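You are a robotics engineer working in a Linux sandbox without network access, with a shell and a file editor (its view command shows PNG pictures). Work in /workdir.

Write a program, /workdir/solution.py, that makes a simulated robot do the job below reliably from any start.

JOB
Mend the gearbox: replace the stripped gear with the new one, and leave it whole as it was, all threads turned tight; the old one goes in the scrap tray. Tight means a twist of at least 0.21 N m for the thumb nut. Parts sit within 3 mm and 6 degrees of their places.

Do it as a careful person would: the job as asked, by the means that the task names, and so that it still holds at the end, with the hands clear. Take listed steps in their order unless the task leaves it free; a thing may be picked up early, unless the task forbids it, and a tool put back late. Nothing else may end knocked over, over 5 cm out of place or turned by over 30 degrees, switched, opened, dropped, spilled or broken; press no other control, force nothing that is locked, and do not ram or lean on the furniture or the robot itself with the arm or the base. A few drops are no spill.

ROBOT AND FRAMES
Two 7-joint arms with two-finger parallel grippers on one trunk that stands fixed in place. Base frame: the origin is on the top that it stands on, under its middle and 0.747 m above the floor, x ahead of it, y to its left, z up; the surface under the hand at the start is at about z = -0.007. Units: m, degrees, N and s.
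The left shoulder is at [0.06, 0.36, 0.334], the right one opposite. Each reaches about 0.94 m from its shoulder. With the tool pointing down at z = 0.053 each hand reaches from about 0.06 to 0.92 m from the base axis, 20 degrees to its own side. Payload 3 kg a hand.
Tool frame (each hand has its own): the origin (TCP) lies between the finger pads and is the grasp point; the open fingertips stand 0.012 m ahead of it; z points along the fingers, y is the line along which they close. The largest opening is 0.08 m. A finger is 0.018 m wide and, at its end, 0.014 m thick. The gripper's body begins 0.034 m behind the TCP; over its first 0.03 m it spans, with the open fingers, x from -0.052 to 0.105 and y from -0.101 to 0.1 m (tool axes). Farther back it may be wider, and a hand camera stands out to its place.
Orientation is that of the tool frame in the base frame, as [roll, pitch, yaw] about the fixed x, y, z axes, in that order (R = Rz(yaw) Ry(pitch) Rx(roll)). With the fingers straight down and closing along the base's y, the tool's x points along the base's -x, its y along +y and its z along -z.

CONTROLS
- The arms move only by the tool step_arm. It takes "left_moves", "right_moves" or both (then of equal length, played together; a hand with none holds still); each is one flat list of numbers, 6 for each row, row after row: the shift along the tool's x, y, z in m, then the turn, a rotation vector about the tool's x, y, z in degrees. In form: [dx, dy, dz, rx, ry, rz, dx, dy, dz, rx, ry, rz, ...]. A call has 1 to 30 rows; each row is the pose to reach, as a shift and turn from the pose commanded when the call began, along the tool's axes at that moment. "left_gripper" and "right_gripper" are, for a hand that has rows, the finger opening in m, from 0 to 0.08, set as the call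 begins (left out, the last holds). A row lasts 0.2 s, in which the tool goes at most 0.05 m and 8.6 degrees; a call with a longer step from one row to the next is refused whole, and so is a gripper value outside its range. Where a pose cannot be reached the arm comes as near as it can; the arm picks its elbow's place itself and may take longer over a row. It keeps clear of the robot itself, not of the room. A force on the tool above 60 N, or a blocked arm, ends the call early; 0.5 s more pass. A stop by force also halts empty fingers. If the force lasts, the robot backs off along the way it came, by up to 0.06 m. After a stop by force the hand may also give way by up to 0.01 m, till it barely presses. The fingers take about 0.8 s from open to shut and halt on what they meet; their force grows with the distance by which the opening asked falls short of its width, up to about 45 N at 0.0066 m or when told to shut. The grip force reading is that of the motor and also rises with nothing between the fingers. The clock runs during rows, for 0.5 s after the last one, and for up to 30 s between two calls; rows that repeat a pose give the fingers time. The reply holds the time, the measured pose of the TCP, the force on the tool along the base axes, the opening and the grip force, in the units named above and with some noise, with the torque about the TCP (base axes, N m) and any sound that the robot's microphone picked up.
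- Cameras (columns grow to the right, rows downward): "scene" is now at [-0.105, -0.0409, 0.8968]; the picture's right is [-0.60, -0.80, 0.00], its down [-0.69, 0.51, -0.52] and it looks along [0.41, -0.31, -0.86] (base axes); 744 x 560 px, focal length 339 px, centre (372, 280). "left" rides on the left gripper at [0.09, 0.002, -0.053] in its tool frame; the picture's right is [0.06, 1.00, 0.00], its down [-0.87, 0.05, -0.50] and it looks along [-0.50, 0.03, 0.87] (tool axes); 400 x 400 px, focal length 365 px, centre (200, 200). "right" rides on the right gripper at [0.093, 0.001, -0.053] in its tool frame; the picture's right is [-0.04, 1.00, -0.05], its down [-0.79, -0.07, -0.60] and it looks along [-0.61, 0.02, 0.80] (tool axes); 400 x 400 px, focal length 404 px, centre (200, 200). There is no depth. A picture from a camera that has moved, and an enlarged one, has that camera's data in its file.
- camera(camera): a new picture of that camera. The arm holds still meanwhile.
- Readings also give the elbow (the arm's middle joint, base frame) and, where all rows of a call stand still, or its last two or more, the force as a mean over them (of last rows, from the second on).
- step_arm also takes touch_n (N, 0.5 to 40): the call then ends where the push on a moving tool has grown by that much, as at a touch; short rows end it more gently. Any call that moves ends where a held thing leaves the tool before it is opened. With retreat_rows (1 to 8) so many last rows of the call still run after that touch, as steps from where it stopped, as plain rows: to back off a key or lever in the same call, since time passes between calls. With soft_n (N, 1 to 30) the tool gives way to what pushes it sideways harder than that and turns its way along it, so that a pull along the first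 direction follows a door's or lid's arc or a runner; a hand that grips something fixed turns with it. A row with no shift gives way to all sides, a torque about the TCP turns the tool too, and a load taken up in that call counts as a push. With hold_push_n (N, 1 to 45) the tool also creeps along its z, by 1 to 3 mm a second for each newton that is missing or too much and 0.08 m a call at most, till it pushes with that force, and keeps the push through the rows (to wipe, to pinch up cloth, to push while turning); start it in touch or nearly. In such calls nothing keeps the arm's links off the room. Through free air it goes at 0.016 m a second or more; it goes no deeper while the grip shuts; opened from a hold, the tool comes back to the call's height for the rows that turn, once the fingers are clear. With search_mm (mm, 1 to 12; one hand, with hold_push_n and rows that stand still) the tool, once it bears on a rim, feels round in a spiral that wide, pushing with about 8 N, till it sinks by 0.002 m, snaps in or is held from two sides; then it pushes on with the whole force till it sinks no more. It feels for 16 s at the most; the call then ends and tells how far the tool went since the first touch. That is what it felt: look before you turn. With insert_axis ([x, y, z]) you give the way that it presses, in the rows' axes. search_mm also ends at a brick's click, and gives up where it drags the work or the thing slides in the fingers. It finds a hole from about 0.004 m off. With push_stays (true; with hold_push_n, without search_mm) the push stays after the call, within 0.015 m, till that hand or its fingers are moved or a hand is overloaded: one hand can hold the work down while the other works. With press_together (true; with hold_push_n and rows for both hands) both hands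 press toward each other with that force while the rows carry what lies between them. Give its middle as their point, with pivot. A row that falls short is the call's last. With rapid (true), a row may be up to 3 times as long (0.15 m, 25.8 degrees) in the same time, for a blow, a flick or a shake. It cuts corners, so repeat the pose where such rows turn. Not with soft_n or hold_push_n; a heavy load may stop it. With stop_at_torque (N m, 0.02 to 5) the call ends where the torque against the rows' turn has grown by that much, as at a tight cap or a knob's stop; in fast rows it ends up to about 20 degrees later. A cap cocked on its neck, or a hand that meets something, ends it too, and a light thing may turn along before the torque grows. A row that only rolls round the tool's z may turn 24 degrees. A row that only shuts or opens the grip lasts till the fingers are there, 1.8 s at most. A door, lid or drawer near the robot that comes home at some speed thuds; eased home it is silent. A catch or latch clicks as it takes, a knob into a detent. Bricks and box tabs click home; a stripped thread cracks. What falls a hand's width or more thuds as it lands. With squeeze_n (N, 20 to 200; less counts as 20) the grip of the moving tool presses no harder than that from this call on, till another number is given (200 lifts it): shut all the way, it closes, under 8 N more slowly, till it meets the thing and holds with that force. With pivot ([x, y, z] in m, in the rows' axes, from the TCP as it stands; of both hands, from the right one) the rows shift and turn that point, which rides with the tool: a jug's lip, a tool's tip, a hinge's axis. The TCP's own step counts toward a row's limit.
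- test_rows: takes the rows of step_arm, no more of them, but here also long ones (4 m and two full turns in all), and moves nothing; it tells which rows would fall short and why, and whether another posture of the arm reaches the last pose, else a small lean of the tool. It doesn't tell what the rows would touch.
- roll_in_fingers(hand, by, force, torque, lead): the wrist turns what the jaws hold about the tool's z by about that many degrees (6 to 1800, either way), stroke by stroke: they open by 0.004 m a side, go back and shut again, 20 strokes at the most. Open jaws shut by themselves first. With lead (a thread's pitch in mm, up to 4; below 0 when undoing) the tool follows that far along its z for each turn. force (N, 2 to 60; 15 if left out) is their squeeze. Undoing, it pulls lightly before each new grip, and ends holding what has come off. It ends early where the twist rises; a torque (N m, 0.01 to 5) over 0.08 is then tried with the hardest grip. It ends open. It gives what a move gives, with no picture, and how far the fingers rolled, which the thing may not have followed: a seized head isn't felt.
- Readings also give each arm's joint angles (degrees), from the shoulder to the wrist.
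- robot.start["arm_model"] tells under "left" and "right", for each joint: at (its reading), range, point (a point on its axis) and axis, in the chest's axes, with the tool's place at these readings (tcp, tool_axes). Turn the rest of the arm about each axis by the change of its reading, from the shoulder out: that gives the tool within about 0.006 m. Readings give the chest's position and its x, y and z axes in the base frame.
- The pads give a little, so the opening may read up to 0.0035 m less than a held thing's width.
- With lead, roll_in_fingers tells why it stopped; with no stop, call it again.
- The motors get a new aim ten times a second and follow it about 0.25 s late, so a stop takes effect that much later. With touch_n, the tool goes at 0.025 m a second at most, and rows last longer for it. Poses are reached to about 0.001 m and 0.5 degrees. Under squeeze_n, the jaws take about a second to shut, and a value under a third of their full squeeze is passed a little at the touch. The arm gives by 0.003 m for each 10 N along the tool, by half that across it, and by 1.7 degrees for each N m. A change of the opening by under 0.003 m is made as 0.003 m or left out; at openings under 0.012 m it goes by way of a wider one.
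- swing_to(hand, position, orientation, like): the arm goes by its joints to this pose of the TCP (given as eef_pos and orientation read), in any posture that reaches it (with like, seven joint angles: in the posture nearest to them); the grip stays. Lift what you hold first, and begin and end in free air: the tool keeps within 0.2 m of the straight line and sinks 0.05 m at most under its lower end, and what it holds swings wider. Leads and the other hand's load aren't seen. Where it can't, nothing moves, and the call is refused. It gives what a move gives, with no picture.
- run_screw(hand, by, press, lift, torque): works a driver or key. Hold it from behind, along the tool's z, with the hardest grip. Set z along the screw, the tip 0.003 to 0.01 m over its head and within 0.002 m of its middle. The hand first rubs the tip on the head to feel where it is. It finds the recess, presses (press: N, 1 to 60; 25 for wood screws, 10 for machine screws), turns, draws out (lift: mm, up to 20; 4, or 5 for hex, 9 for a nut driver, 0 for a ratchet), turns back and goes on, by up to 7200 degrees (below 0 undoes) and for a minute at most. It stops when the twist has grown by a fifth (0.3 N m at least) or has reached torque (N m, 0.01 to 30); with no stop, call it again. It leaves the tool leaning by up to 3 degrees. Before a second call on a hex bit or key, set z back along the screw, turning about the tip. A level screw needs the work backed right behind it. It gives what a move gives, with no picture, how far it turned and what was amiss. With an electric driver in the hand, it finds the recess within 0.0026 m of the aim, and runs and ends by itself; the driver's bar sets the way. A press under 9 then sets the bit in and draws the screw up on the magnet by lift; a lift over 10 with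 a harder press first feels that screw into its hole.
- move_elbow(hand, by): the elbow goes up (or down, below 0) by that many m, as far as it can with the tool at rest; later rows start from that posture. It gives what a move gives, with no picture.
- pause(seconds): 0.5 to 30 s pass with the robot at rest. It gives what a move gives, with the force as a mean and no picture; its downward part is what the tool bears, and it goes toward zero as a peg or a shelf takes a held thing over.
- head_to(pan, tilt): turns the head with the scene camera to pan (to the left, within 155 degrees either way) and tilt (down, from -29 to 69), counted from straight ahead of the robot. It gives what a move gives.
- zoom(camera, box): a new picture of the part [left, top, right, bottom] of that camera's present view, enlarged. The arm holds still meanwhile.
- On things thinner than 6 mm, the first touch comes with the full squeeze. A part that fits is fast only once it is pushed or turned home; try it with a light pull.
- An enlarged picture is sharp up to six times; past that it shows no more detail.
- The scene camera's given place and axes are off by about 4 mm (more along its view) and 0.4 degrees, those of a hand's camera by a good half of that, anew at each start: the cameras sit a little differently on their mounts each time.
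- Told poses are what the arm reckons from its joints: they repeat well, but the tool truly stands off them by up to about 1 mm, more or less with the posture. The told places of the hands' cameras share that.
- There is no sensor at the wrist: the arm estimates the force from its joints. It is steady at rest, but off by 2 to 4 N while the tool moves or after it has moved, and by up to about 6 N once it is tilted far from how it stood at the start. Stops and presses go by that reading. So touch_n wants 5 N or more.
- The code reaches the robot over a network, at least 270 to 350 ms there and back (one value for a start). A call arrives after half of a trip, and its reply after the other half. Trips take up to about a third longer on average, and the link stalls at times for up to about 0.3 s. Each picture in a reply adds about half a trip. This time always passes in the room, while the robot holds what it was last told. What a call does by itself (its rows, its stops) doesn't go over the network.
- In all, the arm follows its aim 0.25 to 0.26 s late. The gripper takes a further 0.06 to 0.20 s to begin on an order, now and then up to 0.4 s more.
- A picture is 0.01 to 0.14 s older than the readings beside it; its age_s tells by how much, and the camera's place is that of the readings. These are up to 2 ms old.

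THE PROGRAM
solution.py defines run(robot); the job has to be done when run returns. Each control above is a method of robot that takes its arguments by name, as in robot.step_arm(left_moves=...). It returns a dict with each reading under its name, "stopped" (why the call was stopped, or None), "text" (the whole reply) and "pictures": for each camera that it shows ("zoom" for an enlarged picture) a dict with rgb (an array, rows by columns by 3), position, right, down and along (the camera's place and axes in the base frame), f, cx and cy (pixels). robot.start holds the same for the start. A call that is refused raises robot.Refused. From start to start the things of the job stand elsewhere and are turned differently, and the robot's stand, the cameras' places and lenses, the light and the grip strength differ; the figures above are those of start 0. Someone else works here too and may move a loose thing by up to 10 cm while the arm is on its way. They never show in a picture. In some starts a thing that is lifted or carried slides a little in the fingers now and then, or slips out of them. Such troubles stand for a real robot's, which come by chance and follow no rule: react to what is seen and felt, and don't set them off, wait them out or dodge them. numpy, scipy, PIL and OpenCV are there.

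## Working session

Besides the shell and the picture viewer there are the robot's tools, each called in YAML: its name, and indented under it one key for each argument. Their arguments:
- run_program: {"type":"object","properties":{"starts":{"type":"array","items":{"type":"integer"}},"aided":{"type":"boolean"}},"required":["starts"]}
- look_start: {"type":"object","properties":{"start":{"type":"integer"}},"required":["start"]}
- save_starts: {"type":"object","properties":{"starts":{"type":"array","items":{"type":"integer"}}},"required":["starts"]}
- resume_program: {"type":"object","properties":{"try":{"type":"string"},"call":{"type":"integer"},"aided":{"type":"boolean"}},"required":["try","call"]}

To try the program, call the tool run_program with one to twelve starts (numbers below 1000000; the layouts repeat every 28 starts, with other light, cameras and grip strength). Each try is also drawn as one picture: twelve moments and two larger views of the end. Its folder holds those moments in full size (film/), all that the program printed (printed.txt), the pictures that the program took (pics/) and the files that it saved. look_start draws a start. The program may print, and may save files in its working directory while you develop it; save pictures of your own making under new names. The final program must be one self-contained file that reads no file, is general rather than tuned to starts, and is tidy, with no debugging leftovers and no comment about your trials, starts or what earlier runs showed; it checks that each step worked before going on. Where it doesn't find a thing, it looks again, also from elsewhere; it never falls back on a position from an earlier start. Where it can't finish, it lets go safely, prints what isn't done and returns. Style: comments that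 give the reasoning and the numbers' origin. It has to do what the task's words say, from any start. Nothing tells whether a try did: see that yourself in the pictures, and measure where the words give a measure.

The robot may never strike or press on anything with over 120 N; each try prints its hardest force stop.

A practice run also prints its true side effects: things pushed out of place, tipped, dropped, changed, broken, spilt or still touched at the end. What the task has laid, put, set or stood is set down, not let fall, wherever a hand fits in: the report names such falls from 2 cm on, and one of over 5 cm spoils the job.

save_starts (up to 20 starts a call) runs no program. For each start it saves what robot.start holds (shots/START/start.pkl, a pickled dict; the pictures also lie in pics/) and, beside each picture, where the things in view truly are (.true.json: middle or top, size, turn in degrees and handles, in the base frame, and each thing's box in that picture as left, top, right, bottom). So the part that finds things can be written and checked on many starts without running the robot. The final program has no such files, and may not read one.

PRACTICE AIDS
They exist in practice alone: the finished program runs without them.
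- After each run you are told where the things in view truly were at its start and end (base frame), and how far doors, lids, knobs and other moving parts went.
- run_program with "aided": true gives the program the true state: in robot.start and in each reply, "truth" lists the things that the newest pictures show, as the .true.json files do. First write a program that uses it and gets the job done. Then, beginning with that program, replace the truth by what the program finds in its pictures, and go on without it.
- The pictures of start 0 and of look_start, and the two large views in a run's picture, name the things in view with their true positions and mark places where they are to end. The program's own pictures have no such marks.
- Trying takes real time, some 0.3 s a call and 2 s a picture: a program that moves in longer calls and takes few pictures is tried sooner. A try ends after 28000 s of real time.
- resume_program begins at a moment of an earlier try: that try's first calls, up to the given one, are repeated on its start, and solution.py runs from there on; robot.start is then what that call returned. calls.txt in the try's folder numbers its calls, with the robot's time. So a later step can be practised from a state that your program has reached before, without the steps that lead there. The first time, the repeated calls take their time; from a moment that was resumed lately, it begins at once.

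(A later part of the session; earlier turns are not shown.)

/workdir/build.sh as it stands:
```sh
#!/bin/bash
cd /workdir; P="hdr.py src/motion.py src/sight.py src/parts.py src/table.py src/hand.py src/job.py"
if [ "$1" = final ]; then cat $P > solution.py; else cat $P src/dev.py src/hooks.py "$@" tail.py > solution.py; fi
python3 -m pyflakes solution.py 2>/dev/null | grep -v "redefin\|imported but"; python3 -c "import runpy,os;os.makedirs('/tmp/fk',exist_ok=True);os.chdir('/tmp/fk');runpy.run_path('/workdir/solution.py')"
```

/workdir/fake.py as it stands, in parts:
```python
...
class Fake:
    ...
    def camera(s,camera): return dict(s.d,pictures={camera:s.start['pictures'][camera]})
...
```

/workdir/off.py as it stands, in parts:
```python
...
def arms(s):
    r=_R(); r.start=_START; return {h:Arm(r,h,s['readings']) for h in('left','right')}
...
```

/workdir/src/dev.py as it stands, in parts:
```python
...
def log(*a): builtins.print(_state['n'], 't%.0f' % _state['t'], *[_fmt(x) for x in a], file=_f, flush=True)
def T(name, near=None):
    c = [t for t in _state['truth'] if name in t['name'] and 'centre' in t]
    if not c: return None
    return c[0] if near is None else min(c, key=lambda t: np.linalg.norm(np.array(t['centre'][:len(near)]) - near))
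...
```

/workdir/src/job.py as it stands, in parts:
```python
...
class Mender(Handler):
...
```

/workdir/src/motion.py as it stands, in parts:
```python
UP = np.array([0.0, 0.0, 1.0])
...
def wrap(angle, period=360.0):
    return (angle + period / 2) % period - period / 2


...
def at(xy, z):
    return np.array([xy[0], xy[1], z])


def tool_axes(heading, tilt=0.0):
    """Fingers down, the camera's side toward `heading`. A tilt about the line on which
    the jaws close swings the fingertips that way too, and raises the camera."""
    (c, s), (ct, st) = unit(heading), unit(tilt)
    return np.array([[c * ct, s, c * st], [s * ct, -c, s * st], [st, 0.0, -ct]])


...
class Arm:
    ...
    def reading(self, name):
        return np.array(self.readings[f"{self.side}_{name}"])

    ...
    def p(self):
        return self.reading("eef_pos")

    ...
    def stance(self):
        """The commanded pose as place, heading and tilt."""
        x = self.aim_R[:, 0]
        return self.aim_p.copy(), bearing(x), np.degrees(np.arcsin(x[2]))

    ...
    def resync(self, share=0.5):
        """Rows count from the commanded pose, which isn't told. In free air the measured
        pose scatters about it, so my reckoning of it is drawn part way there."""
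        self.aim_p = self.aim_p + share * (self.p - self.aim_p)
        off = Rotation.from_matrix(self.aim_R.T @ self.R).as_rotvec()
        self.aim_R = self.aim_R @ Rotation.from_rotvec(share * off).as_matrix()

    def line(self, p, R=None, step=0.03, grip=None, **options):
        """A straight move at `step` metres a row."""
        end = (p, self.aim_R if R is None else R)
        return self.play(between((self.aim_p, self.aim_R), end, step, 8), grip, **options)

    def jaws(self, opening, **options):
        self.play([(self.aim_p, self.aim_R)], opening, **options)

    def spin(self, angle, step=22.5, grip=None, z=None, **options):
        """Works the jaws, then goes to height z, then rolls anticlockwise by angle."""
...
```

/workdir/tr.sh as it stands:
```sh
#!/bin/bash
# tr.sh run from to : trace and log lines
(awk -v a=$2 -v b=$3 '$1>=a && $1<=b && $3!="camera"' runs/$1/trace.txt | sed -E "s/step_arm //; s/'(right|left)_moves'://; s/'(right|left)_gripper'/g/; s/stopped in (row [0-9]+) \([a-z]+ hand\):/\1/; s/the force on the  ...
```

```bash
cd /workdir && ./tr.sh 028_start90 344 422 90 | grep -v undo_swing | cut -c1-235
```

```text
344 710.2 {(10,[0,0,0,-0,0,-179.9982]),g:.038} [.3371,.1578,.0895] [-180,-.2,-170.7] [1.5,-1.7,.5] [.14,.07,-.07] .0383 .1 [20.2,.2,15.9,166,.4,13.9,45.1]
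345 711.7 swing_to {'hand':'left','position':[.337,.158,.09],'like':[37.203,.192,-1.035,165.998,.651,13.901,44.924],'orientation':[180,-.1,-171.099]} [.3372,.1574,.0897] [-179.9,-.2,-171.2] [.8,-1.5,.1] [.09,.04,-.1] .0383 .1 [20.2,.2,
346 712.9 {(2,[0,0,0,0,0,14.9999]),g:.038} [.3373,.1573,.0896] [-179.9,-.2,173.6] [.3,-1.8,-.2] [-.04,-.01,-.15] .0383 .0 [20.1,.2,16,165.9,.5,14,29.3]
347 714.2 {(1,[0,0,0,0,0,0]),g:.0} [.3373,.1577,.0896] [-179.9,-.2,173.9] [1.1,.6,-.5] [-.07,-.01,-.2] .0278 43.2 [20.1,.2,16,165.9,.4,14,29.6]
348 715.6 {(2,[0,0,0,-0,-0,-14.9999]),g:.038} [.3373,.1574,.0896] [-179.9,-.1,-170.9] [1.4,-1.1,1.2] [-.06,.02,-.03] .0377 .0 [20.2,.2,16,165.9,.4,13.9,44.8]
349 716.9 {(1,[0,0,0,0,0,0]),g:.0} [.3373,.1576,.0896] [-180,-.2,-171.1] [.6,0,1.4] [0,.01,-.04] .0261 43.3 [20.1,.2,16,165.9,.4,14,44.6]
350 718.3 {(2,[0,0,0,-0,-0,-14.9999]),g:.038} [.3373,.1574,.0896] [-180,-.1,-156] [0,-.5,.7] [-.06,-.07,-.01] .0383 .1 [20.2,.2,15.9,165.9,.4,13.9,59.7]
351 719.8 {(1,[0,0,0,0,0,0]),g:.0} [.3373,.1575,.0896] [-180,-.1,-156] [.4,-.2,1.1] [.01,.08,.06] .0278 43.0 [20.2,.2,15.9,166,.3,13.9,59.8]
352 721.2 {(2,[0,0,0,0,0,14.9999]),g:.038} [.3374,.1573,.0895] [-179.9,-.1,-171.4] [-.4,-1.5,.7] [.17,-.07,.02] .038 .0 [20.1,.3,16,165.9,.3,13.9,44.4]
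353 724.9 {(13,[-0,-0,.0096,-.0785,-0,44.9999]),g:0,'stop_at_torque':.25} [.3379,.1575,.0902] [180,.1,144] [-8.8,6.8,35.2] [.04,.18,-.12] .0261 43.1 [16.4,.1,19.7,166,-.1,13.8,.1]
354 725.9 {(1,[0,0,-.0096,0,0,0])} [.3379,.1575,.0903] [180,.2,144] [1,-1.4,-.2] [-.04,-.02,-.11] .0261 43.1 [16.6,0,19.5,166.1,0,13.8,.1]
355 727.1 {(1,[0,0,0,0,0,0]),g:.038} [.3379,.1575,.0902] [180,.2,144] [.7,-1.3,-.2] [-.03,.05,-.12] .0383 .0 [16.6,.1,19.5,166,-.1,13.8,.1]
355 t727 twist 0 45 T(thumb nut [0.337,0.158,0.08] y-14.0 t0) -116
357 732.7 {(13,[-0,-0,.0096,-.0785,-0,44.9999]),g:0,'stop_at_torque':.25} [.338,.1574,.0894] [179.8,-.2,98.9] [-8.9,7.9,35.2] [-.1,.2,-.04] .0261 42.9 [12.9,.3,23,165.9,-1.4,13.9,-43.9]
358 733.8 {(1,[0,0,-.0096,0,0,0])} [.338,.1574,.0894] [179.8,-.2,98.8] [-.4,-.8,2.5] [-.17,.09,-.05] .0261 43.4 [13.2,.2,22.7,165.9,-1.5,13.9,-43.8]
359 735.1 {(1,[0,0,0,0,0,0]),g:.038} [.338,.1574,.0894] [179.9,-.2,98.8] [.9,-.7,.8] [-.04,.09,-.06] .0383 .1 [13.1,.3,22.7,165.9,-1.4,13.9,-43.9]
359 t735 twist 0.02 45 T(thumb nut [0.337,0.158,0.08] y-59.0 t0) -116
361 741.2 {(13,[-0,-0,.0096,-.0785,-0,44.9999]),g:0,'stop_at_torque':.25} [.3379,.1573,.089] [180,-.3,54.3] [-9.9,8.8,39.4] [.06,.24,-.1] .0261 43.1 [8.9,.4,26.9,165.9,-2.1,13.8,-87.9]
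362 743.1 {(1,[0,0,-.0096,0,0,0])} [.3376,.1575,.0891] [180,-.3,54.2] [1.3,-1.1,.7] [0,.01,-.13] .0261 43.0 [9.2,.3,26.6,166,-1.8,13.8,-88.1]
363 745.1 {(1,[0,0,0,0,0,0]),g:.038} [.3375,.1577,.0904] [180,-.3,53.7] [.6,.1,-1.3] [-.1,-.09,-.15] .0383 .1 [9.3,.1,26.7,166,-1.2,14,-89.1]
363 t745 twist 0.05 45 T(thumb nut [0.337,0.158,0.08] y-103.0 t0) -116
365 750.6 {(13,[-0,-0,.0096,-.0785,-0,44.9999]),g:0,'stop_at_torque':.25} [.3367,.1579,.0888] [-179.8,-.2,23.6] [-4.3,-1.2,3.3] [.05,-.13,0] .0261 43.1 [5.8,.3,30,166.1,-1.8,13.7,-118.9] ['row 11 the torque grew by the amount asked]
366 751.7 {(1,[.0006,.0005,-.0012,0,0,0])} [.3367,.1579,.0888] [-179.8,-.2,23.6] [-3.4,-2.1,-.3] [.06,-.2,.01] .0261 42.6 [5.8,.3,30.1,166.1,-1.6,13.7,-119]
367 753.0 {(1,[0,0,0,0,0,0]),g:.038} [.3382,.1577,.09] [-179.9,-.2,23.5] [.1,-1.2,-.4] [-.07,-.2,-.01] .0383 .1 [5.7,.2,30.1,165.9,-1.4,14,-119.3]
367 t753 twist 0.25 45 T(thumb nut [0.337,0.158,0.08] y-134.0 t0) -116
368 755.2 {(5,[-0,0,.0096,-.0105,.0105,3]),g:0,'stop_at_torque':2} [.3382,.1582,.0892] [-179.6,-.3,20.9] [-10.7,12.3,40.4] [.01,.13,-.02] .0264 42.8 [4.8,.4,30.7,165.8,-2.7,14,-120.9]
369 756.2 {(1,[0,-0,-.0096,0,0,0])} [.3382,.1583,.0893] [-179.7,-.3,20.9] [2.4,1,-.3] [-.06,-.03,-.04] .0261 43.2 [5.1,.3,30.5,165.9,-2.4,13.9,-121.2]
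370 757.5 {(1,[0,0,0,0,0,0]),g:.038} [.3378,.1569,.0903] [-179.7,-.3,20.9] [.7,.4,.9] [-.25,-.1,-.15] .0383 .1 [5.2,.1,30.7,165.8,-1.9,14.2,-121.4]
370 t758 twist 0.13 3 T(thumb nut [0.337,0.158,0.08] y-137.0 t0) -116
372 761.3 {(10,[-0,0,.0008,0,0,-179.9982]),g:.038} [.3384,.1577,.0897] [179.8,.2,-159.1] [-1,-.9,2.1] [-.06,-.28,.03] .0383 .0 [8.8,.3,26.9,165.8,-1.8,14,58.4]
373 762.6 swing_to {'hand':'left','position':[.337,.158,.089],'like':[14.474,.286,21.263,165.8,-1.663,13.999,58.304],'orientation':[179.8,.2,-159.402]} [.3376,.1578,.0896] [179.8,.2,-159.2] [-.3,-1.3,2.3] [-.02,-.11,.01] .0383 .1 [8.9,
374 764.2 swing_to {'hand':'left','position':[.337,.158,.089],'like':[37.161,.264,-1.298,165.8,-1.198,13.996,57.978],'orientation':[179.8,.2,-159.402]} [.3376,.1579,.0896] [179.8,.2,-159.2] [-.2,-1.3,2.4] [-.01,-.13,.02] .0383 .0 [8.9,
375 767.9 {(13,[0,-0,.0096,.1571,-.1571,44.9995]),g:0,'stop_at_torque':.25} [.3379,.1576,.0879] [179.6,.2,155.5] [-11.2,8.9,36.5] [-.11,-.03,-.08] .0261 43.0 [4.4,.8,31.1,165.9,-3.5,13.4,14.3]
376 769.0 {(1,[-0,0,-.0096,0,0,0])} [.3378,.1576,.0879] [179.7,.2,155.5] [.1,-1.9,-.1] [-.1,-.08,-.06] .0261 42.6 [4.6,.7,30.9,166,-3.1,13.4,14]
377 770.2 {(1,[0,0,0,0,0,0]),g:.038} [.3377,.1576,.0891] [179.7,.1,155.5] [-.7,1.1,.2] [-.24,-.12,-.02] .0383 .0 [4.6,.4,31.1,166,-2.2,13.6,13.4]
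377 t770 twist -0.06 45 T(thumb nut [0.337,0.158,0.08] y178.0 t0) -116
379 775.6 {(13,[0,-0,.0096,.1571,-.1571,44.9995]),g:0,'stop_at_torque':.25} [.3373,.1568,.0878] [179.7,.4,110.5] [-14.6,7.9,45.2] [.03,.24,-.02] .0261 42.9 [-1,.9,36.6,166.1,-2.4,12.7,-31.7]
380 776.7 {(1,[-0,0,-.0096,0,0,0])} [.3371,.157,.0879] [179.7,.5,110.4] [1,-4.1,.2] [-.05,-.08,-.14] .0261 43.5 [-.6,.8,36.3,166.2,-1.8,12.6,-32.1]
381 778.0 {(1,[0,0,0,0,0,0]),g:.038} [.3372,.158,.0886] [179.7,.5,110.4] [-.1,-1,1.1] [.07,-.11,-.16] .0383 .0 [-.6,.4,36.4,166.4,-.9,12.8,-32.9]
381 t778 twist 0.14 45 T(thumb nut [0.337,0.158,0.08] y133.0 t0) -116
383 782.0 {(13,[0,-0,.0096,.1571,-.1571,44.9995]),g:0,'stop_at_torque':.25} [.3364,.1569,.085] [179.8,.4,85.8] [-2.2,.5,.6] [.04,-.22,.11] .0264 42.6 [-4.1,1.7,39.1,166.1,-3.9,12.3,-55.3] ['row 10 the torque grew by the amount asked]
384 783.1 {(1,[.0008,.001,-.0042,0,0,0])} [.3359,.1586,.0868] [179.7,.1,85.7] [-1.1,-.9,-4.9] [.08,-.29,0] .0264 42.9 [-4.2,.8,39.6,166.4,-3,12.6,-56]
385 785.4 {(1,[0,0,0,0,0,0]),g:.038} [.3368,.1588,.085] [179.7,.2,85.8] [.5,-.4,1.4] [-.19,-.03,-.08] .0383 .1 [-4.4,1.5,39.1,166.2,-4.2,12.3,-55.3]
385 t785 twist 0.25 45 T(thumb nut [0.337,0.161,0.08] y107.0 t0) -116
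386 787.5 {(5,[.0001,-0,.0096,.0209,-.0105,2.9999]),g:0,'stop_at_torque':2} [.3368,.1586,.0844] [180,.1,82.9] [-12.6,10.5,32.8] [.01,-.03,.04] .0264 43.6 [-5.2,1.8,39.9,166,-4.8,12.6,-57.8]
387 788.7 {(1,[-.0001,0,-.0096,0,0,0])} [.3358,.1581,.0868] [179.7,.1,82.8] [-1.2,-1.6,-11.5] [.1,-.36,-.04] .0264 43.5 [-5.4,.9,40.9,166.3,-2.6,12.7,-59.2]
388 791.2 {(1,[0,0,0,0,0,0]),g:.038} [.3371,.1588,.085] [180,.5,83.1] [.7,-2.1,.7] [.02,.02,-.15] .0386 .1 [-5.7,1.6,40.7,166.2,-2.4,12.5,-59.7]
388 t791 twist 0.19 3 T(thumb nut [0.336,0.162,0.08] y106.0 t0) -115
389 793.5 {(5,[.0001,-0,.0096,.0209,-.0105,2.9999]),g:0,'stop_at_torque':2} [.3363,.1591,.0842] [-179.9,.1,80.1] [-18.1,14.4,38.6] [.05,-.08,.05] .0264 42.5 [-6.6,1.8,41.3,166,-4.5,12.7,-60.9]
390 794.6 {(1,[-.0001,0,-.0096,0,0,0])} [.3362,.158,.0862] [-180,.3,79.9] [-.2,-2.4,-12] [0,.06,-.13] .0264 43.0 [-6.8,1.1,42.2,166.2,-2.2,12.8,-62.6]
391 797.3 {(1,[0,0,0,0,0,0]),g:.038} [.3369,.1589,.0845] [-180,.6,79.9] [-.3,-.5,.4] [-.15,-.01,-.11] .0383 .0 [-7,1.8,41.8,166.2,-3.1,12.3,-62.3]
391 t797 twist 0.16 3 T(thumb nut [0.337,0.162,0.079] y102.0 t0) -116
393 801.9 {(13,[.0001,-0,.0096,.3142,-.1571,44.9986]),g:0,'stop_at_torque':.25} [.3356,.1592,.0839] [-180,-.1,61.2] [.9,1.3,-.3] [-.05,.03,.1] .0264 43.7 [-9.7,1.9,44.1,166.2,-6.2,12.6,-78.4] ['row 8 the torque grew by the amount asked
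394 802.9 {(1,[-.0005,.0024,-.0053,0,0,0])} [.3361,.158,.0868] [-179.8,-.3,61] [-.5,-2.1,-13.1] [.14,.01,.04] .0264 42.5 [-9.8,1.1,44.9,166,-4.6,13.5,-79.4]
395 805.3 {(1,[0,0,0,0,0,0]),g:.038} [.3371,.1584,.0848] [-179.7,-.2,61.1] [-.7,-.3,1.2] [-.05,-.2,.02] .0383 .1 [-9.9,1.9,44.3,165.7,-6.5,13.3,-78.1]
395 t805 twist 0.25 45 T(thumb nut [0.339,0.162,0.079] y84.0 t0) -116
396 807.4 {(5,[-0,0,.0096,-.0052,-0,3]),g:0,'stop_at_torque':2} [.3369,.1584,.0843] [-179.7,-.3,58.3] [-14.8,10.1,35.1] [.18,-.09,0] .0264 42.5 [-10.5,2.1,44.6,165.6,-7.8,13.3,-80]
397 808.4 {(1,[0,-0,-.0096,0,0,0])} [.3363,.1579,.0867] [-179.7,-.2,58.1] [-.9,-2.8,-11.4] [.23,.01,-.09] .0264 42.7 [-10.9,1.1,46.1,165.9,-4.1,13.6,-82.7]
398 811.2 {(1,[0,0,0,0,0,0]),g:.038} [.3368,.1592,.0852] [-179.9,0,58.2] [-.5,-.2,-.1] [-.09,-.15,-.11] .0383 .1 [-11.1,1.6,45.6,166,-5.2,13.1,-82.3]
398 t811 twist 0.11 3 T(thumb nut [0.338,0.163,0.079] y81.0 t0) -116
400 814.8 {(13,[-0,0,.0096,-.0785,-0,44.9999]),g:0,'stop_at_torque':.25} [.3356,.1598,.0835] [-179.5,-.3,51.1] [1.4,2.8,.5] [-.26,-.04,.04] .0264 43.1 [-12.3,2,46.4,166,-7.9,13.2,-87.2] ['row 6 the torque grew by the amount asked]
401 815.9 {(1,[-.0005,.0027,-.0057,0,0,0])} [.3363,.158,.0873] [-179.3,-.6,50.9] [-.9,-2.4,-11.7] [.02,-.03,0] .0264 43.4 [-12.3,1,47.4,165.7,-5.4,14.3,-88.7]
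402 817.9 {(1,[0,0,0,0,0,0]),g:.038} [.3373,.1582,.086] [-179.3,-.2,51.1] [-.3,-.9,.1] [-.06,.06,.02] .0383 .1 [-12.5,1.6,47.1,165.5,-6,14.1,-88.5]
402 t818 twist 0.25 45 T(thumb nut [0.34,0.163,0.079] y71.0 t0) -116
403 820.1 {(5,[-.0001,.0001,.0096,-.0157,.0262,2.9998]),g:0,'stop_at_torque':2} [.337,.159,.0839] [-179.3,-.6,48.1] [-13.5,13.3,29.9] [-.17,-.2,.12] .0264 42.7 [-12.9,2.3,46.7,165.5,-10.1,13.8,-88.3]
404 821.2 {(1,[.0001,-.0001,-.0096,0,0,0])} [.3365,.1578,.0871] [-179.2,-.3,47.8] [-.6,-4.2,-11] [.14,-.08,-.15] .0264 43.2 [-13.5,1.1,48.6,165.6,-4.9,14.5,-92.4]
405 823.9 {(1,[0,0,0,0,0,0]),g:.038} [.3369,.1598,.0839] [-179.6,.3,48] [.4,-.4,.3] [-.23,-.2,-.09] .0383 .0 [-13.9,2.1,48,165.8,-5.8,13.3,-92.2]
405 t824 twist 0.21 3 T(thumb nut [0.34,0.164,0.079] y71.0 t0) -116
406 826.3 {(5,[-.0001,.0001,.0096,-.0157,.0262,2.9998]),g:0,'stop_at_torque':2} [.3366,.1599,.0835] [-179.4,-.7,45.4] [-13.1,12.6,31.8] [.01,-.11,.01] .0264 43.1 [-13.7,2.3,47.1,165.7,-10.8,13.4,-90.6]
407 827.4 {(1,[.0001,-.0001,-.0096,0,0,0])} [.3365,.1579,.0868] [-179.4,-.5,45.1] [-1.4,-1.5,-11.8] [.03,-.11,-.02] .0264 43.0 [-14.2,1.2,49.1,165.7,-6.2,14.1,-94]
408 829.7 {(1,[0,0,0,0,0,0]),g:.038} [.3367,.1585,.0851] [-179.3,-.3,45.2] [.2,-.6,1] [-.08,-.09,-.07] .0383 .0 [-14.3,1.9,48.6,165.6,-7.5,13.9,-93.3]
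408 t830 twist 0.08 3 T(thumb nut [0.341,0.164,0.079] y68.0 t0) -117
410 835.8 {(13,[-.0001,.0001,.0096,-.2356,.3927,44.9977]),g:0,'stop_at_torque':.25} [.3363,.1617,.0823] [-179.4,-.6,8.3] [-.7,-2.5,-1.5] [-.03,-.18,.02] .0261 43.1 [-20.1,2.9,52.4,166,-14.6,12.6,-125.2] ['row 13 the torque grew by the 
411 836.8 {(1,[.0006,.0041,-.0069,0,0,0])} [.3368,.1582,.0883] [-178.5,-.6,8.1] [-1.5,-1.9,-12.4] [.04,-.16,-.23] .0261 43.3 [-20.3,.8,55.1,165.7,-8.7,14.6,-128.6]
412 839.0 {(1,[0,0,0,0,0,0]),g:.038} [.3373,.1585,.0875] [-178.7,-.3,8.3] [-.1,-.9,.6] [.07,-.12,-.2] .038 .0 [-20.5,1.2,54.9,165.5,-8.8,14.6,-128.7]
412 t839 twist 0 45 T(thumb nut [0.344,0.163,0.079] y32.0 t0) -118
414 842.9 {(10,[-0,0,.0008,-0,-0,-179.9982]),g:.038} [.338,.1575,.089] [179,.4,-171.3] [.8,1.4,0] [-.12,-.01,-.11] .0383 1.0 [-10.3,.7,45.5,165.6,-6.2,14.5,49.9]
415 844.3 swing_to {'hand':'left','position':[.337,.158,.088],'like':[-7.45,.662,42.705,165.604,-5.996,14.494,49.758],'orientation':[179.4,.6,-171.702]} [.338,.1576,.0887] [179.1,.4,-171.7] [1.1,-.4,0] [.02,.07,-.1] .038 .7 [-10.4,.8,4
416 845.9 swing_to {'hand':'left','position':[.337,.158,.088],'like':[15.308,.5,20.253,165.621,-4.865,14.462,48.967],'orientation':[179.4,.6,-171.702]} [.338,.1576,.0887] [179.1,.4,-171.7] [1.2,-.5,0] [.02,.1,-.1] .038 .4 [-10.4,.8,45.
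417 848.4 swing_to {'hand':'left','position':[.337,.158,.088],'like':[38.031,.462,-2.258,165.63,-4.081,14.445,48.418],'orientation':[179.4,.6,-171.702]} [.338,.1576,.0887] [179.1,.4,-171.7] [1.2,-.6,-.1] [.04,.08,-.1] .038 .2 [-10.4,.8
```

```bash
cd /workdir && head -3 runs/027_start34/calls.txt | cut -c1-200; tail -2 runs/027_start34/calls.txt | cut -c1-200; wc -l runs/027_start34/calls.txt runs/027_start34/trace.txt; head -24 runs/027_start34/log.txt | cut -c1-150; grep -n "twist" runs/028_start87/log.txt | sed -n 22,40p | cut -c1-120
```

```text
1 1.4 s step_arm
2 4.1 s swing_to
3 5.6 s step_arm
573 1223.3 s step_arm
574 1224.4 s step_arm
  574 runs/027_start34/calls.txt
   98 runs/027_start34/trace.txt
  672 total
5 t1080 0.0035 0 0 tq [0.02,-0.06,0.2] F [-0.3,0.5,10.2] dp [1,-0.4,-0.4] box -3.9 nut 102 102
9 t1086 0.0035 0 0 tq [-0.35,0.04,0.23] F [-1,0.5,10.3] dp [1.2,0,-0.5] box -3.7 nut 102 102
13 t1092 0.0035 0 0 tq [-0.12,0.08,0.28] F [-0.5,0.8,7.5] dp [0.4,-0.4,-0.5] box -3.7 nut 102 102
17 t1098 0.0035 0 0 tq [0.62,-0.22,0.13] F [-0.8,-1.2,9.1] dp [0.3,-0.5,-0.8] box -4 nut 102 101
21 t1104 0.01 0 0 tq [0.69,-0.22,0.23] F [-1.9,0.9,25] dp [2.4,-1.1,-0.9] box -2.6 nut 101 100
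25 t1111 0.01 0 0 tq [-0.45,0.39,0.23] F [-0.5,1.8,23.5] dp [1.9,-1.2,-1] box -3.3 nut 100 99
29 t1117 0.01 0 0 tq [-0.1,0.17,0.46] F [0.6,1,25.2] dp [2.5,-0.8,-0.3] box -3.5 nut 99 98
33 t1123 0.01 0 0 tq [0.22,-0.29,0.33] F [-0.3,0.8,23] dp [2.6,-1.5,-0.7] box -3.6 nut 98 98
37 t1130 0.0035 2.5 0 tq [-0.66,0.24,0.2] F [1.3,0.2,6] dp [0.7,-0.3,-0.9] box -5.2 nut 98 98
41 t1136 0.0035 2.5 0 tq [-0.27,0.24,0.12] F [0.1,0.2,7.6] dp [0.7,-0.2,-1] box -3.9 nut 98 98
45 t1142 0.0035 2.5 0 tq [-0.27,0.31,0.23] F [-3,-0.6,8.8] dp [-0.5,-0.2,-0.9] box -3.9 nut 98 98
49 t1149 0.0035 2.5 0 tq [-0.57,0.15,0.14] F [-2.4,1,7] dp [0.1,-0.5,-0.8] box 356.1 nut 98 -263
53 t1154 0 0 0 tq [-0.28,0.03,0.15] F [0.6,-1.3,-1.1] dp [-0.5,-0.2,-0.7] box -6.3 nut -263 -263
57 t1160 0 0 0 tq [0.24,-0.27,0.04] F [0.3,-0.8,0.5] dp [-0.6,0.3,-1.1] box -2.8 nut -263 -262
61 t1166 0 0 0 tq [-0.22,-0.06,0.18] F [-2.5,-0.7,-0.4] dp [-1.1,-0.2,-0.7] box -4.1 nut -262 -263
65 t1172 0 0 0 tq [0.18,0.06,0.16] F [-1.3,-2.5,-0.5] dp [-0.8,-0.1,-0.8] box -3.7 nut -263 -263
69 t1178 0.0035 0 0.003 tq [-0.09,0.19,0.19] F [-3.9,-2.7,6.8] dp [0.6,2.1,-0.8] box -4.6 nut -263 -263
73 t1185 0.0035 0 0.003 tq [-0.11,0.25,0.14] F [-3.4,-1.9,9] dp [0.5,1.5,-0.9] box -4 nut -263 -264
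77 t1191 0.0035 0 0.003 tq [0.15,-0.06,0.19] F [-5.2,-1.3,8.3] dp [0.8,1.8,-0.8] box -4.4 nut -264 -263
81 t1198 0.0035 0 0.003 tq [0.22,-0.21,0.1] F [-2.8,-0.6,10] dp [0.3,1.4,-1.1] box -1.9471 nut -263 -264
85 t1204 0.0035 5 0 tq [-0.01,0.36,0.32] F [-0.2,-0.7,9.8] dp [-0.1,-0.4,-0.4] box -3.7 nut -264 -264
89 t1211 0.0035 5 0 tq [-0.05,0.44,0.17] F [-0.3,0,11.1] dp [0.1,-1.2,-0.7] box -3.8 nut -264 -264
93 t1217 0.0035 5 0 tq [-0.31,0.31,0.17] F [-0.9,-1,10.4] dp [0.1,-0.9,-0.6] box -3.3 nut -264 -265
97 t1223 0.0035 5 0 tq [-0.04,0.58,0.17] F [1.2,-1.6,8.5] dp [0,-1.2,-0.8] box -3.6 nut -265 -264
133:512 t1057 twist 0.04 45 T(thumb nut [0.209,-0.066,0.089] y-63.0 t0) -88
135:516 t1064 twist 0.02 45 T(thumb nut [0.209,-0.066,0.089] y-108.0 t0) -88
137:520 t1072 twist -0.04 45 T(thumb nut [0.209,-0.068,0.089] y-153.0 t0) -88
139:525 t1082 twist 0 45 T(thumb nut [0.209,-0.066,0.089] y162.0 t0) -88
141:529 t1088 twist 0.25 45 T(thumb nut [0.209,-0.066,0.089] y137.0 t0) -87
142:532 t1093 twist 0.41 3 T(thumb nut [0.209,-0.066,0.089] y135.0 t0) -87
143:535 t1097 twist 0.48 3 T(thumb nut [0.209,-0.066,0.089] y133.0 t0) -87
148:551 t1122 twist 0.22 2.5 T(thumb nut [0.202,0.09,0.089] y140.0 t0) -89
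149:554 t1126 twist 0.38 2.5 T(thumb nut [0.202,0.09,0.089] y138.0 t0) -90
150:557 t1131 twist 0.43 2.5 T(thumb nut [0.202,0.09,0.089] y135.0 t0) -92
158:587 t1182 twist 0.25 45 T(thumb nut [0.202,0.092,0.089] y134.0 t0) -95
159:590 t1186 twist 0.31 3 T(thumb nut [0.203,0.091,0.089] y132.0 t0) -97
160:593 t1191 twist 0.32 3 T(thumb nut [0.204,0.091,0.089] y129.0 t0) -99
163:604 t1213 twist 0.13 2.5 T(thumb nut [0.204,0.091,0.089] y134.0 t0) -100
164:607 t1218 twist 0.15 2.5 T(thumb nut [0.205,0.092,0.089] y131.0 t0) -101
165:610 t1222 twist 0.23 2.5 T(thumb nut [0.205,0.092,0.089] y129.0 t0) -103
166:613 t1226 twist 0.29 2.5 T(thumb nut [0.205,0.092,0.089] y126.0 t0) -105
167:616 t1230 twist 0.12 2.5 T(thumb nut [0.205,0.093,0.089] y124.0 t0) -107
168:619 t1235 twist 0.27 2.5 T(thumb nut [0.206,0.094,0.089] y121.0 t0) -109
```

```bash
cd /workdir && cat > e11.py <<'EOF'
def run(robot):
    robot.start=dict(robot.start,pictures={h:robot.camera(camera=h)['pictures'][h] for h in('left','right')})
    M=Mender(robot); arm=M.arms[1]; p=arm.p.copy()
    def yaw(): return T('housing')['yaw']
    def nut(): return T('thumb nut',arm.p)
    def do(tag,angle,step,press,**o):
        q=at(nut()['centre'],p[2]); arm.resync(); h=arm.stance()[1]
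        arm.line(q+.002*UP,tool_axes(h)); arm.line(q)
        a0=yaw(); n0=wrap(nut()['yaw']-yaw())
        arm.spin(angle,step=step,grip=0,z=q[2]-press,**o)
        t=arm.reading('ft_torque'); f=arm.reading('ft_force'); w=arm.opening; z=arm.p[2]
        arm.spin(0,z=q[2]); arm.jaws(.038)
        log(tag,angle,step,press,'tq',(t-arm.reading('ft_torque'))[2],'F',(f-arm.reading('ft_force'))[2],'w',w,'dz',round(1000*(z-q[2]),1),'box',wrap(yaw()-a0),'nut',n0,wrap(nut()['yaw']-yaw()))
    for ang,press in ((22.5,.0035),(15,.0035),(22.5,0),(10,.0035)):
        do('slow',-10,2,.0035)
        do('flick',-ang,24,press)
        do('back',10,3,0)
        do('flick',-ang,24,press)
        do('back',10,3,0)
        do('free',22.5,24,.0035)
        do('free',22.5,24,0)
        do('slow',-30,5,.0035)
EOF
./build.sh e11.py
```

```text
(no output)
```

resume_program:
  try: "025_start34"
  call: 476
  aided: true

```text
start 34: the program ran to its end; ended at 1295 s after 162 calls; force stops 0; side effects: none; picture: runs/029_start34/film.png
truly, at the start (base frame, m): gearbox housing middle [0.215, 0.199, 0.036], turned -70.0 degrees; step gear middle [0.21, 0.213, 0.041], turned -70.0 degrees; new gear middle [0.289, 0.03, 0.001], turned -4.0 degrees; gear bridge middle [0.215, 0.199, 0.063], turned -70.0 degrees; thumb nut middle [0.189, 0.268, 0.079], turned -116.0 degrees; thumb nut middle [0.241, 0.13, 0.079], turned 177.0 degrees; stripped gear middle [0.222, 0.18, 0.046], turned -70.0 degrees; scrap tray top [0.268, -0.11, -0.005], turned -30.0 degrees; gearbox leaflet middle [0.483, 0.274, 0.122], turned -73.0 degrees; scrap tray middle [0.268, -0.11, 0.005], turned -30.0 degrees
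truly, at the end (base frame, m): gearbox housing middle [0.307, 0.163, 0.036], turned 167.0 degrees; step gear middle [0.322, 0.159, 0.041], turned 169.0 degrees; new gear middle [0.287, 0.168, 0.046], turned -110.0 degrees; gear bridge middle [0.307, 0.162, 0.063], turned 167.0 degrees; thumb nut middle [0.379, 0.146, 0.077], turned -77.0 degrees; thumb nut middle [0.236, 0.179, 0.077], turned -67.0 degrees; stripped gear middle [0.267, -0.11, 0.005], turned -89.0 degrees; scrap tray top [0.268, -0.11, -0.005], turned -30.0 degrees; motor pinion middle [0.353, 0.152, 0.031], turned to -0.0 degrees (shut 0.0, open 360.0); gearbox leaflet middle [0.485, 0.274, 0.122], turned -73.0 degrees; scrap tray middle [0.268, -0.11, 0.005], turned -30.0 degrees
truly, parts that move: motor pinion turns from 0 (shut) to 360 (open) degrees: -0 at the start, -0 to -0 on the way, -0 at the end
```

```bash
cd /workdir && cut -c1-130 runs/029_start34/log.txt
```

```text
7 t1082 slow -10 2 0.0035 tq 0.2 F 7.2 w 0.0266 dz -0.9 box -9 nut 102 102
12 t1089 flick -22.5 24 0.0035 tq 0.15 F 9.9 w 0.0268 dz 0 box -19 nut 102 99
17 t1096 back 10 3 0 tq -0.17 F 0.4 w 0.0264 dz -0.2 box 6 nut 99 100
22 t1102 flick -22.5 24 0.0035 tq -0.01 F 6.3 w 0.0264 dz -0.2 box -21 nut 100 99
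27 t1109 back 10 3 0 tq -0.16 F -0.4 w 0.0264 dz -0.3 box 9 nut 99 99
32 t1116 free 22.5 24 0.0035 tq -0.09 F 9.3 w 0.0264 dz -0.2 box 20 nut 99 102
37 t1122 free 22.5 24 0 tq -0.05 F -0.9 w 0.0264 dz 0.2 box 11 nut 102 113
42 t1129 slow -30 5 0.0035 tq 0.11 F 9.4 w 0.0264 dz 0 box -19 nut 113 103
47 t1137 slow -10 2 0.0035 tq 0.17 F 7.1 w 0.0264 dz 0.1 box -8 nut 103 101
52 t1143 flick -15 24 0.0035 tq -0.03 F 6.6 w 0.0264 dz 0.4 box -14 nut 101 101
57 t1150 back 10 3 0 tq 0.07 F 0.8 w 0.0264 dz 0.2 box 9 nut 101 101
62 t1156 flick -15 24 0.0035 tq -0.06 F 11.9 w 0.0264 dz 0.4 box -14 nut 101 100
67 t1164 back 10 3 0 tq -0.03 F 0.6 w 0.0264 dz 0 box 9 nut 100 101
72 t1170 free 22.5 24 0.0035 tq 0.02 F 10.3 w 0.0264 dz 0.2 box 2 nut 101 121
77 t1177 free 22.5 24 0 tq -0.03 F 0.2 w 0.0264 dz 0.4 box 1 nut 121 143
82 t1184 slow -30 5 0.0035 tq 0.01 F 10.1 w 0.0264 dz -0.1 box 0 nut 143 112
87 t1192 slow -10 2 0.0035 tq 0.28 F 6.4 w 0.0264 dz -0.1 box -2 nut 112 105
92 t1198 flick -22.5 24 0 tq 0.02 F 0.4 w 0.0264 dz 0.3 box -18 nut 105 100
97 t1206 back 10 3 0 tq -0.09 F 0.8 w 0.0264 dz 0.2 box 9 nut 100 101
102 t1213 flick -22.5 24 0 tq -0.19 F 0.5 w 0.0264 dz 0 box -21 nut 101 99
107 t1220 back 10 3 0 tq -0.05 F 0.4 w 0.0264 dz 0.3 box 9 nut 99 100
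112 t1226 free 22.5 24 0.0035 tq -0.17 F 7.7 w 0.0264 dz -0.4 box 19 nut 100 103
117 t1233 free 22.5 24 0 tq 0.02 F 0.1 w 0.0264 dz 0 box 0 nut 103 126
122 t1240 slow -30 5 0.0035 tq 0.05 F 10.2 w 0.0264 dz 0.3 box -6 nut 126 102
127 t1247 slow -10 2 0.0035 tq 0.13 F 11.4 w 0.0264 dz 0.2 box -9 nut 102 101
132 t1254 flick -10 24 0.0035 tq 0.27 F 9.3 w 0.0264 dz -0.1 box -9 nut 101 101
137 t1260 back 10 3 0 tq 0.04 F 0.4 w 0.0264 dz -0.3 box 9 nut 101 101
142 t1267 flick -10 24 0.0035 tq 0.06 F 11.5 w 0.0264 dz 0.4 box -9 nut 101 100
147 t1274 back 10 3 0 tq -0.05 F -0.1 w 0.0264 dz 0.3 box 8 nut 100 102
152 t1281 free 22.5 24 0.0035 tq 0 F 10.3 w 0.0264 dz -0.1 box 1 nut 102 123
157 t1287 free 22.5 24 0 tq 0.02 F 0.1 w 0.0264 dz 0 box 0 nut 123 146
162 t1294 slow -30 5 0.0035 tq 0.01 F 9.9 w 0.0264 dz 0.3 box 0 nut 146 116
```

```bash
cd /workdir && ./tr.sh 028_start87 546 563 40 | cut -c1-200; ./tr.sh 028_start87 598 631 70 | cut -c1-200 | grep -v '{(1,'
```

```text
546 1113.0 {(8,[-.0447,.0666,-.0416,3.6886,-39.7857,-10.2768]),g:.042} [.2021,.0893,.1322] [-179.9,-.4,-106.3] [2.4,-.6,1.4] [.01,.41,.14] .0416 .0 [54.1,8.5,17.8,142.8,-5.5,29.6,2.8]
547 1114.5 swing_to {'hand':'right','position':[.202,.089,.132],'like':[73.624,7.999,-1.047,142.854,.081,29.45,-1.203],'orientation':[-179.95,-.2,-106.367]} [.2018,.0891,.1321] [-179.9,-.4,-106.4] [1.
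548 1117.5 {(11,[-0,-0,.0351,0,0,0]),'touch_n':9} [.2024,.0893,.097] [-179.9,-.4,-106.4] [1.8,1,1.5] [-.17,.22,.12] .0416 .1 [71.5,13.4,.8,142.6,-.7,24.4,-.6]
549 1119.5 {(5,[-0,0,.0096,-.0087,.0022,2.5]),g:0,'stop_at_torque':2.0} [.2024,.0904,.0969] [-179.9,0,-108.1] [-.4,-6.5,24.1] [-.21,.31,.34] .0276 59.1 [71.7,13.5,.7,142.7,-.6,23.8,1]
550 1120.5 {(1,[0,-0,-.0096,0,0,0])} [.2025,.0903,.097] [-179.9,0,-108.4] [2.7,2.9,-.5] [.09,.36,.25] .0276 58.6 [71.7,13.5,.7,142.8,-.6,23.7,1.3]
551 1121.8 {(1,[0,0,0,0,0,0]),g:.04} [.2027,.0893,.0973] [-179.9,0,-109] [2,0,-.5] [.1,.36,.12] .0396 .1 [71.7,13.4,.6,142.9,-.5,23.7,1.7]
551 t1122 twist 0.22 2.5 T(thumb nut [0.202,0.09,0.089] y140.0 t0) -89
552 1124.0 {(5,[-0,0,.0108,-.0087,.0022,2.5]),g:0,'stop_at_torque':2.0} [.2028,.0907,.097] [-179.9,.2,-110.3] [2.2,-8.7,27.3] [-.15,.36,.46] .0276 58.7 [71.9,13.5,.5,142.8,-.5,23.5,3.2]
553 1125.0 {(1,[0,-0,-.0108,0,0,0])} [.2022,.0895,.0971] [-179.9,0,-111] [5.1,2.2,-1.4] [.1,.66,.3] .0276 59.3 [72,13.4,.4,142.9,-.5,23.8,3.9]
554 1126.2 {(1,[0,0,0,0,0,0]),g:.04} [.2023,.0886,.097] [-179.9,0,-111.5] [1.8,-1.9,-.7] [.13,.5,.08] .0396 .1 [72.1,13.3,.3,143,-.5,23.7,4.3]
554 t1126 twist 0.38 2.5 T(thumb nut [0.202,0.09,0.089] y138.0 t0) -90
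555 1128.5 {(5,[-0,0,.012,-.0087,.0022,2.5]),g:0,'stop_at_torque':2.0} [.2025,.0906,.097] [-179.9,.3,-113.1] [-.8,-9,29.9] [-.1,.44,.52] .0276 59.5 [72.2,13.5,.2,142.9,-.4,23.4,5.9]
556 1129.5 {(1,[0,-0,-.012,0,0,0])} [.2022,.0895,.0971] [-179.9,.2,-113.4] [3.5,2.5,-1.1] [.02,.32,.18] .0276 59.1 [72.1,13.3,.3,143.1,-.4,23.4,6.2]
557 1130.7 {(1,[0,0,0,0,0,0]),g:.04} [.202,.0893,.0969] [-179.7,-.3,-113.9] [2.2,-.1,1.2] [.01,.3,.09] .0396 .1 [72.4,13.4,.1,142.8,-.6,24.1,6.9]
557 t1131 twist 0.43 2.5 T(thumb nut [0.202,0.09,0.089] y135.0 t0) -92
559 1133.6 {(3,[0,0,0,.0184,-.0046,-5.2715]),g:.0} [.2021,.0891,.0971] [-179.9,-.1,-109.3] [1.1,1.7,-.8] [-.18,.27,-.16] .0276 58.7 [71.3,13.3,1,142.9,-.8,23.9,2.4]
560 1134.8 {(1,[0,0,0,0,0,0]),g:.04} [.2021,.089,.097] [-179.9,-.1,-108.7] [2.8,.6,.8] [-.18,.46,.12] .0396 .1 [71.2,13.3,1.1,142.9,-.9,23.9,1.9]
560 t1135 undo_swing True 0.74 -92 273
561 1136.2 {(3,[.0001,-0,-.04,0,0,0])} [.2018,.0887,.1362] [-179.9,-.1,-108.7] [.6,-.4,-1.5] [.02,.23,.2] .0396 .1 [70.8,7.3,1.7,143.2,-.6,29.7,1.7]
562 1138.5 {(7,[.0811,-.0118,-.0692,-.0788,-.1481,2.8161]),g:.08} [.1872,.0087,.2059] [-180,-.1,-111.2] [2.3,1.3,-1.5] [-.2,.53,.01] .0796 .0 [69.3,-15.1,1.8,156.2,.7,39,1.6]
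563 t1138 refine True 0.59 gearbox err[0.3 0.1 -0.1] yaw-0.3 lean0/0
563 t1138 PRINT Trouble in tightening the nuts: the thumb nut does not get tight
598 1203.0 {(29,[-.0504,.0601,-.0702,-.5141,.8354,148.6727]),g:.08} [.1805,.0148,.2062] [-179.8,0,-125.9] [1.8,-.7,0] [.01,.35,.13] .0796 .1 [67.2,-14.6,5.3,155.7,1.8,38.9,16.8]
599 t1203 refine True 0.63 gearbox err[0.3 0.2 -0.1] yaw0.1 lean0/0
600 1205.9 {(7,[-.0758,.0252,.0741,-.0995,-.0121,-13.7003]),g:.042} [.2042,.0913,.1322] [179.8,0,-111.8] [1.8,0,.4] [.05,.38,.05] .0416 .1 [66.4,8.3,5.6,142.7,-1.3,29,5]
601 1209.0 {(11,[.0002,-.0002,.0351,0,0,0]),'touch_n':9} [.2039,.0911,.0967] [179.8,0,-111.9] [.8,0,.4] [-.09,.25,.14] .0416 .0 [66.5,13.7,5.3,142.5,-2.7,23.8,6]
602 1210.9 {(4,[-0,-0,.0096,-0,-.0044,2.5]),g:0,'stop_at_torque':2.0} [.2043,.0917,.097] [179.9,.2,-113.9] [-1.5,-7.4,23.5] [.02,.27,.16] .0276 59.1 [69.8,13.7,2.3,142.5,-1.2,23.6,7.1]
604 t1213 twist 0.13 2.5 T(thumb nut [0.204,0.091,0.089] y134.0 t0) -100
605 1215.3 {(5,[-0,-0,.0108,-0,-.0044,2.5]),g:0,'stop_at_torque':2.0} [.2047,.0921,.0971] [-179.9,.4,-116.3] [1.2,-10.8,29.7] [-.2,.8,.33] .0276 58.7 [70.2,13.7,1.9,142.5,-1.4,23.5,9.6]
607 t1218 twist 0.15 2.5 T(thumb nut [0.205,0.092,0.089] y131.0 t0) -101
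608 1219.4 {(4,[-0,-0,.012,-0,-.0044,2.5]),g:0,'stop_at_torque':2.0} [.2051,.0924,.0969] [-179.9,.3,-119] [1.1,-6.5,28.5] [-.32,.22,.37] .0276 58.7 [70.5,13.7,1.6,142.4,-1.4,23.6,12.3]
610 t1222 twist 0.23 2.5 T(thumb nut [0.205,0.092,0.089] y129.0 t0) -103
611 1223.7 {(5,[-0,-0,.0132,-0,-.0044,2.5]),g:0,'stop_at_torque':2.0} [.2048,.0919,.0969] [-179.9,.3,-121.2] [1.1,-9.5,30.4] [.01,.33,.39] .0276 59.0 [70.6,13.7,1.5,142.5,-1.2,23.5,14.4]
613 t1226 twist 0.29 2.5 T(thumb nut [0.205,0.092,0.089] y126.0 t0) -105
614 1228.2 {(5,[-0,-0,.0144,-0,-.0044,2.5]),g:0,'stop_at_torque':2.0} [.2046,.0923,.097] [-180,.3,-124.1] [-.5,-8.9,32.9] [.07,.47,.27] .0276 59.2 [70.8,13.8,1.3,142.4,-.9,23.6,17]
616 t1230 twist 0.12 2.5 T(thumb nut [0.205,0.093,0.089] y124.0 t0) -107
617 1232.9 {(6,[-0,-0,.0144,-0,-.0044,2.5]),g:0,'stop_at_torque':2.0} [.205,.0925,.097] [-180,.4,-126.4] [-.1,-9,34.4] [-.24,.48,.31] .0276 59.5 [71,13.8,1.1,142.4,-.9,23.4,19.3]
619 t1235 twist 0.27 2.5 T(thumb nut [0.206,0.094,0.089] y121.0 t0) -109
620 1237.4 {(6,[-0,-0,.0144,-0,-.0044,2.5]),g:0,'stop_at_torque':2.0} [.2051,.0921,.0969] [180,.2,-129] [-.8,-9,32.5] [.01,.23,.37] .0276 59.2 [71.2,13.8,.9,142.3,-.7,23.7,21.7]
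622 t1240 twist 0.2 2.5 T(thumb nut [0.207,0.094,0.089] y119.0 t0) -111
623 1241.7 {(5,[-0,-0,.0144,-0,-.0044,2.5]),g:0,'stop_at_torque':2.0} [.205,.0921,.097] [-180,.4,-131.2] [.4,-7.6,35.3] [-.33,.32,.44] .0276 58.9 [71.5,13.7,.7,142.5,-.8,23.4,24.1]
625 t1244 twist 0.3 2.5 T(thumb nut [0.207,0.094,0.089] y116.0 t0) -113
627 1247.4 {(6,[0,0,0,0,.0235,-13.4741]),g:.0} [.2041,.0907,.0972] [-179.9,.1,-118.7] [1.9,-1,1.4] [-.03,.44,.09] .0276 59.5 [68.9,13.6,3.1,142.6,-2,23.8,12.4]
628 t1249 undo_swing True 0.68 -112 261.1
629 1250.0 {(3,[0,.0001,-.04,0,0,0])} [.2041,.0902,.1367] [180,.1,-118.7] [3.5,.6,1.6] [-.04,.51,.02] .0396 .0 [68.3,7.5,3.8,142.9,-1.1,29.5,11.8]
630 1255.1 {(19,[.0916,-.0293,-.0693,.0137,.0738,-69.0946]),g:.08} [.1864,-.0038,.2071] [179.8,-.2,-49.2] [1.1,1.4,1.2] [-.3,.2,.1] .0796 .0 [73.3,-17.4,-3.1,158.2,-1.5,39.4,-59.2]
631 t1255 refine False 0.18 gearbox err[16.3 -8.8 -0.1] yaw13.1 lean0/0
```

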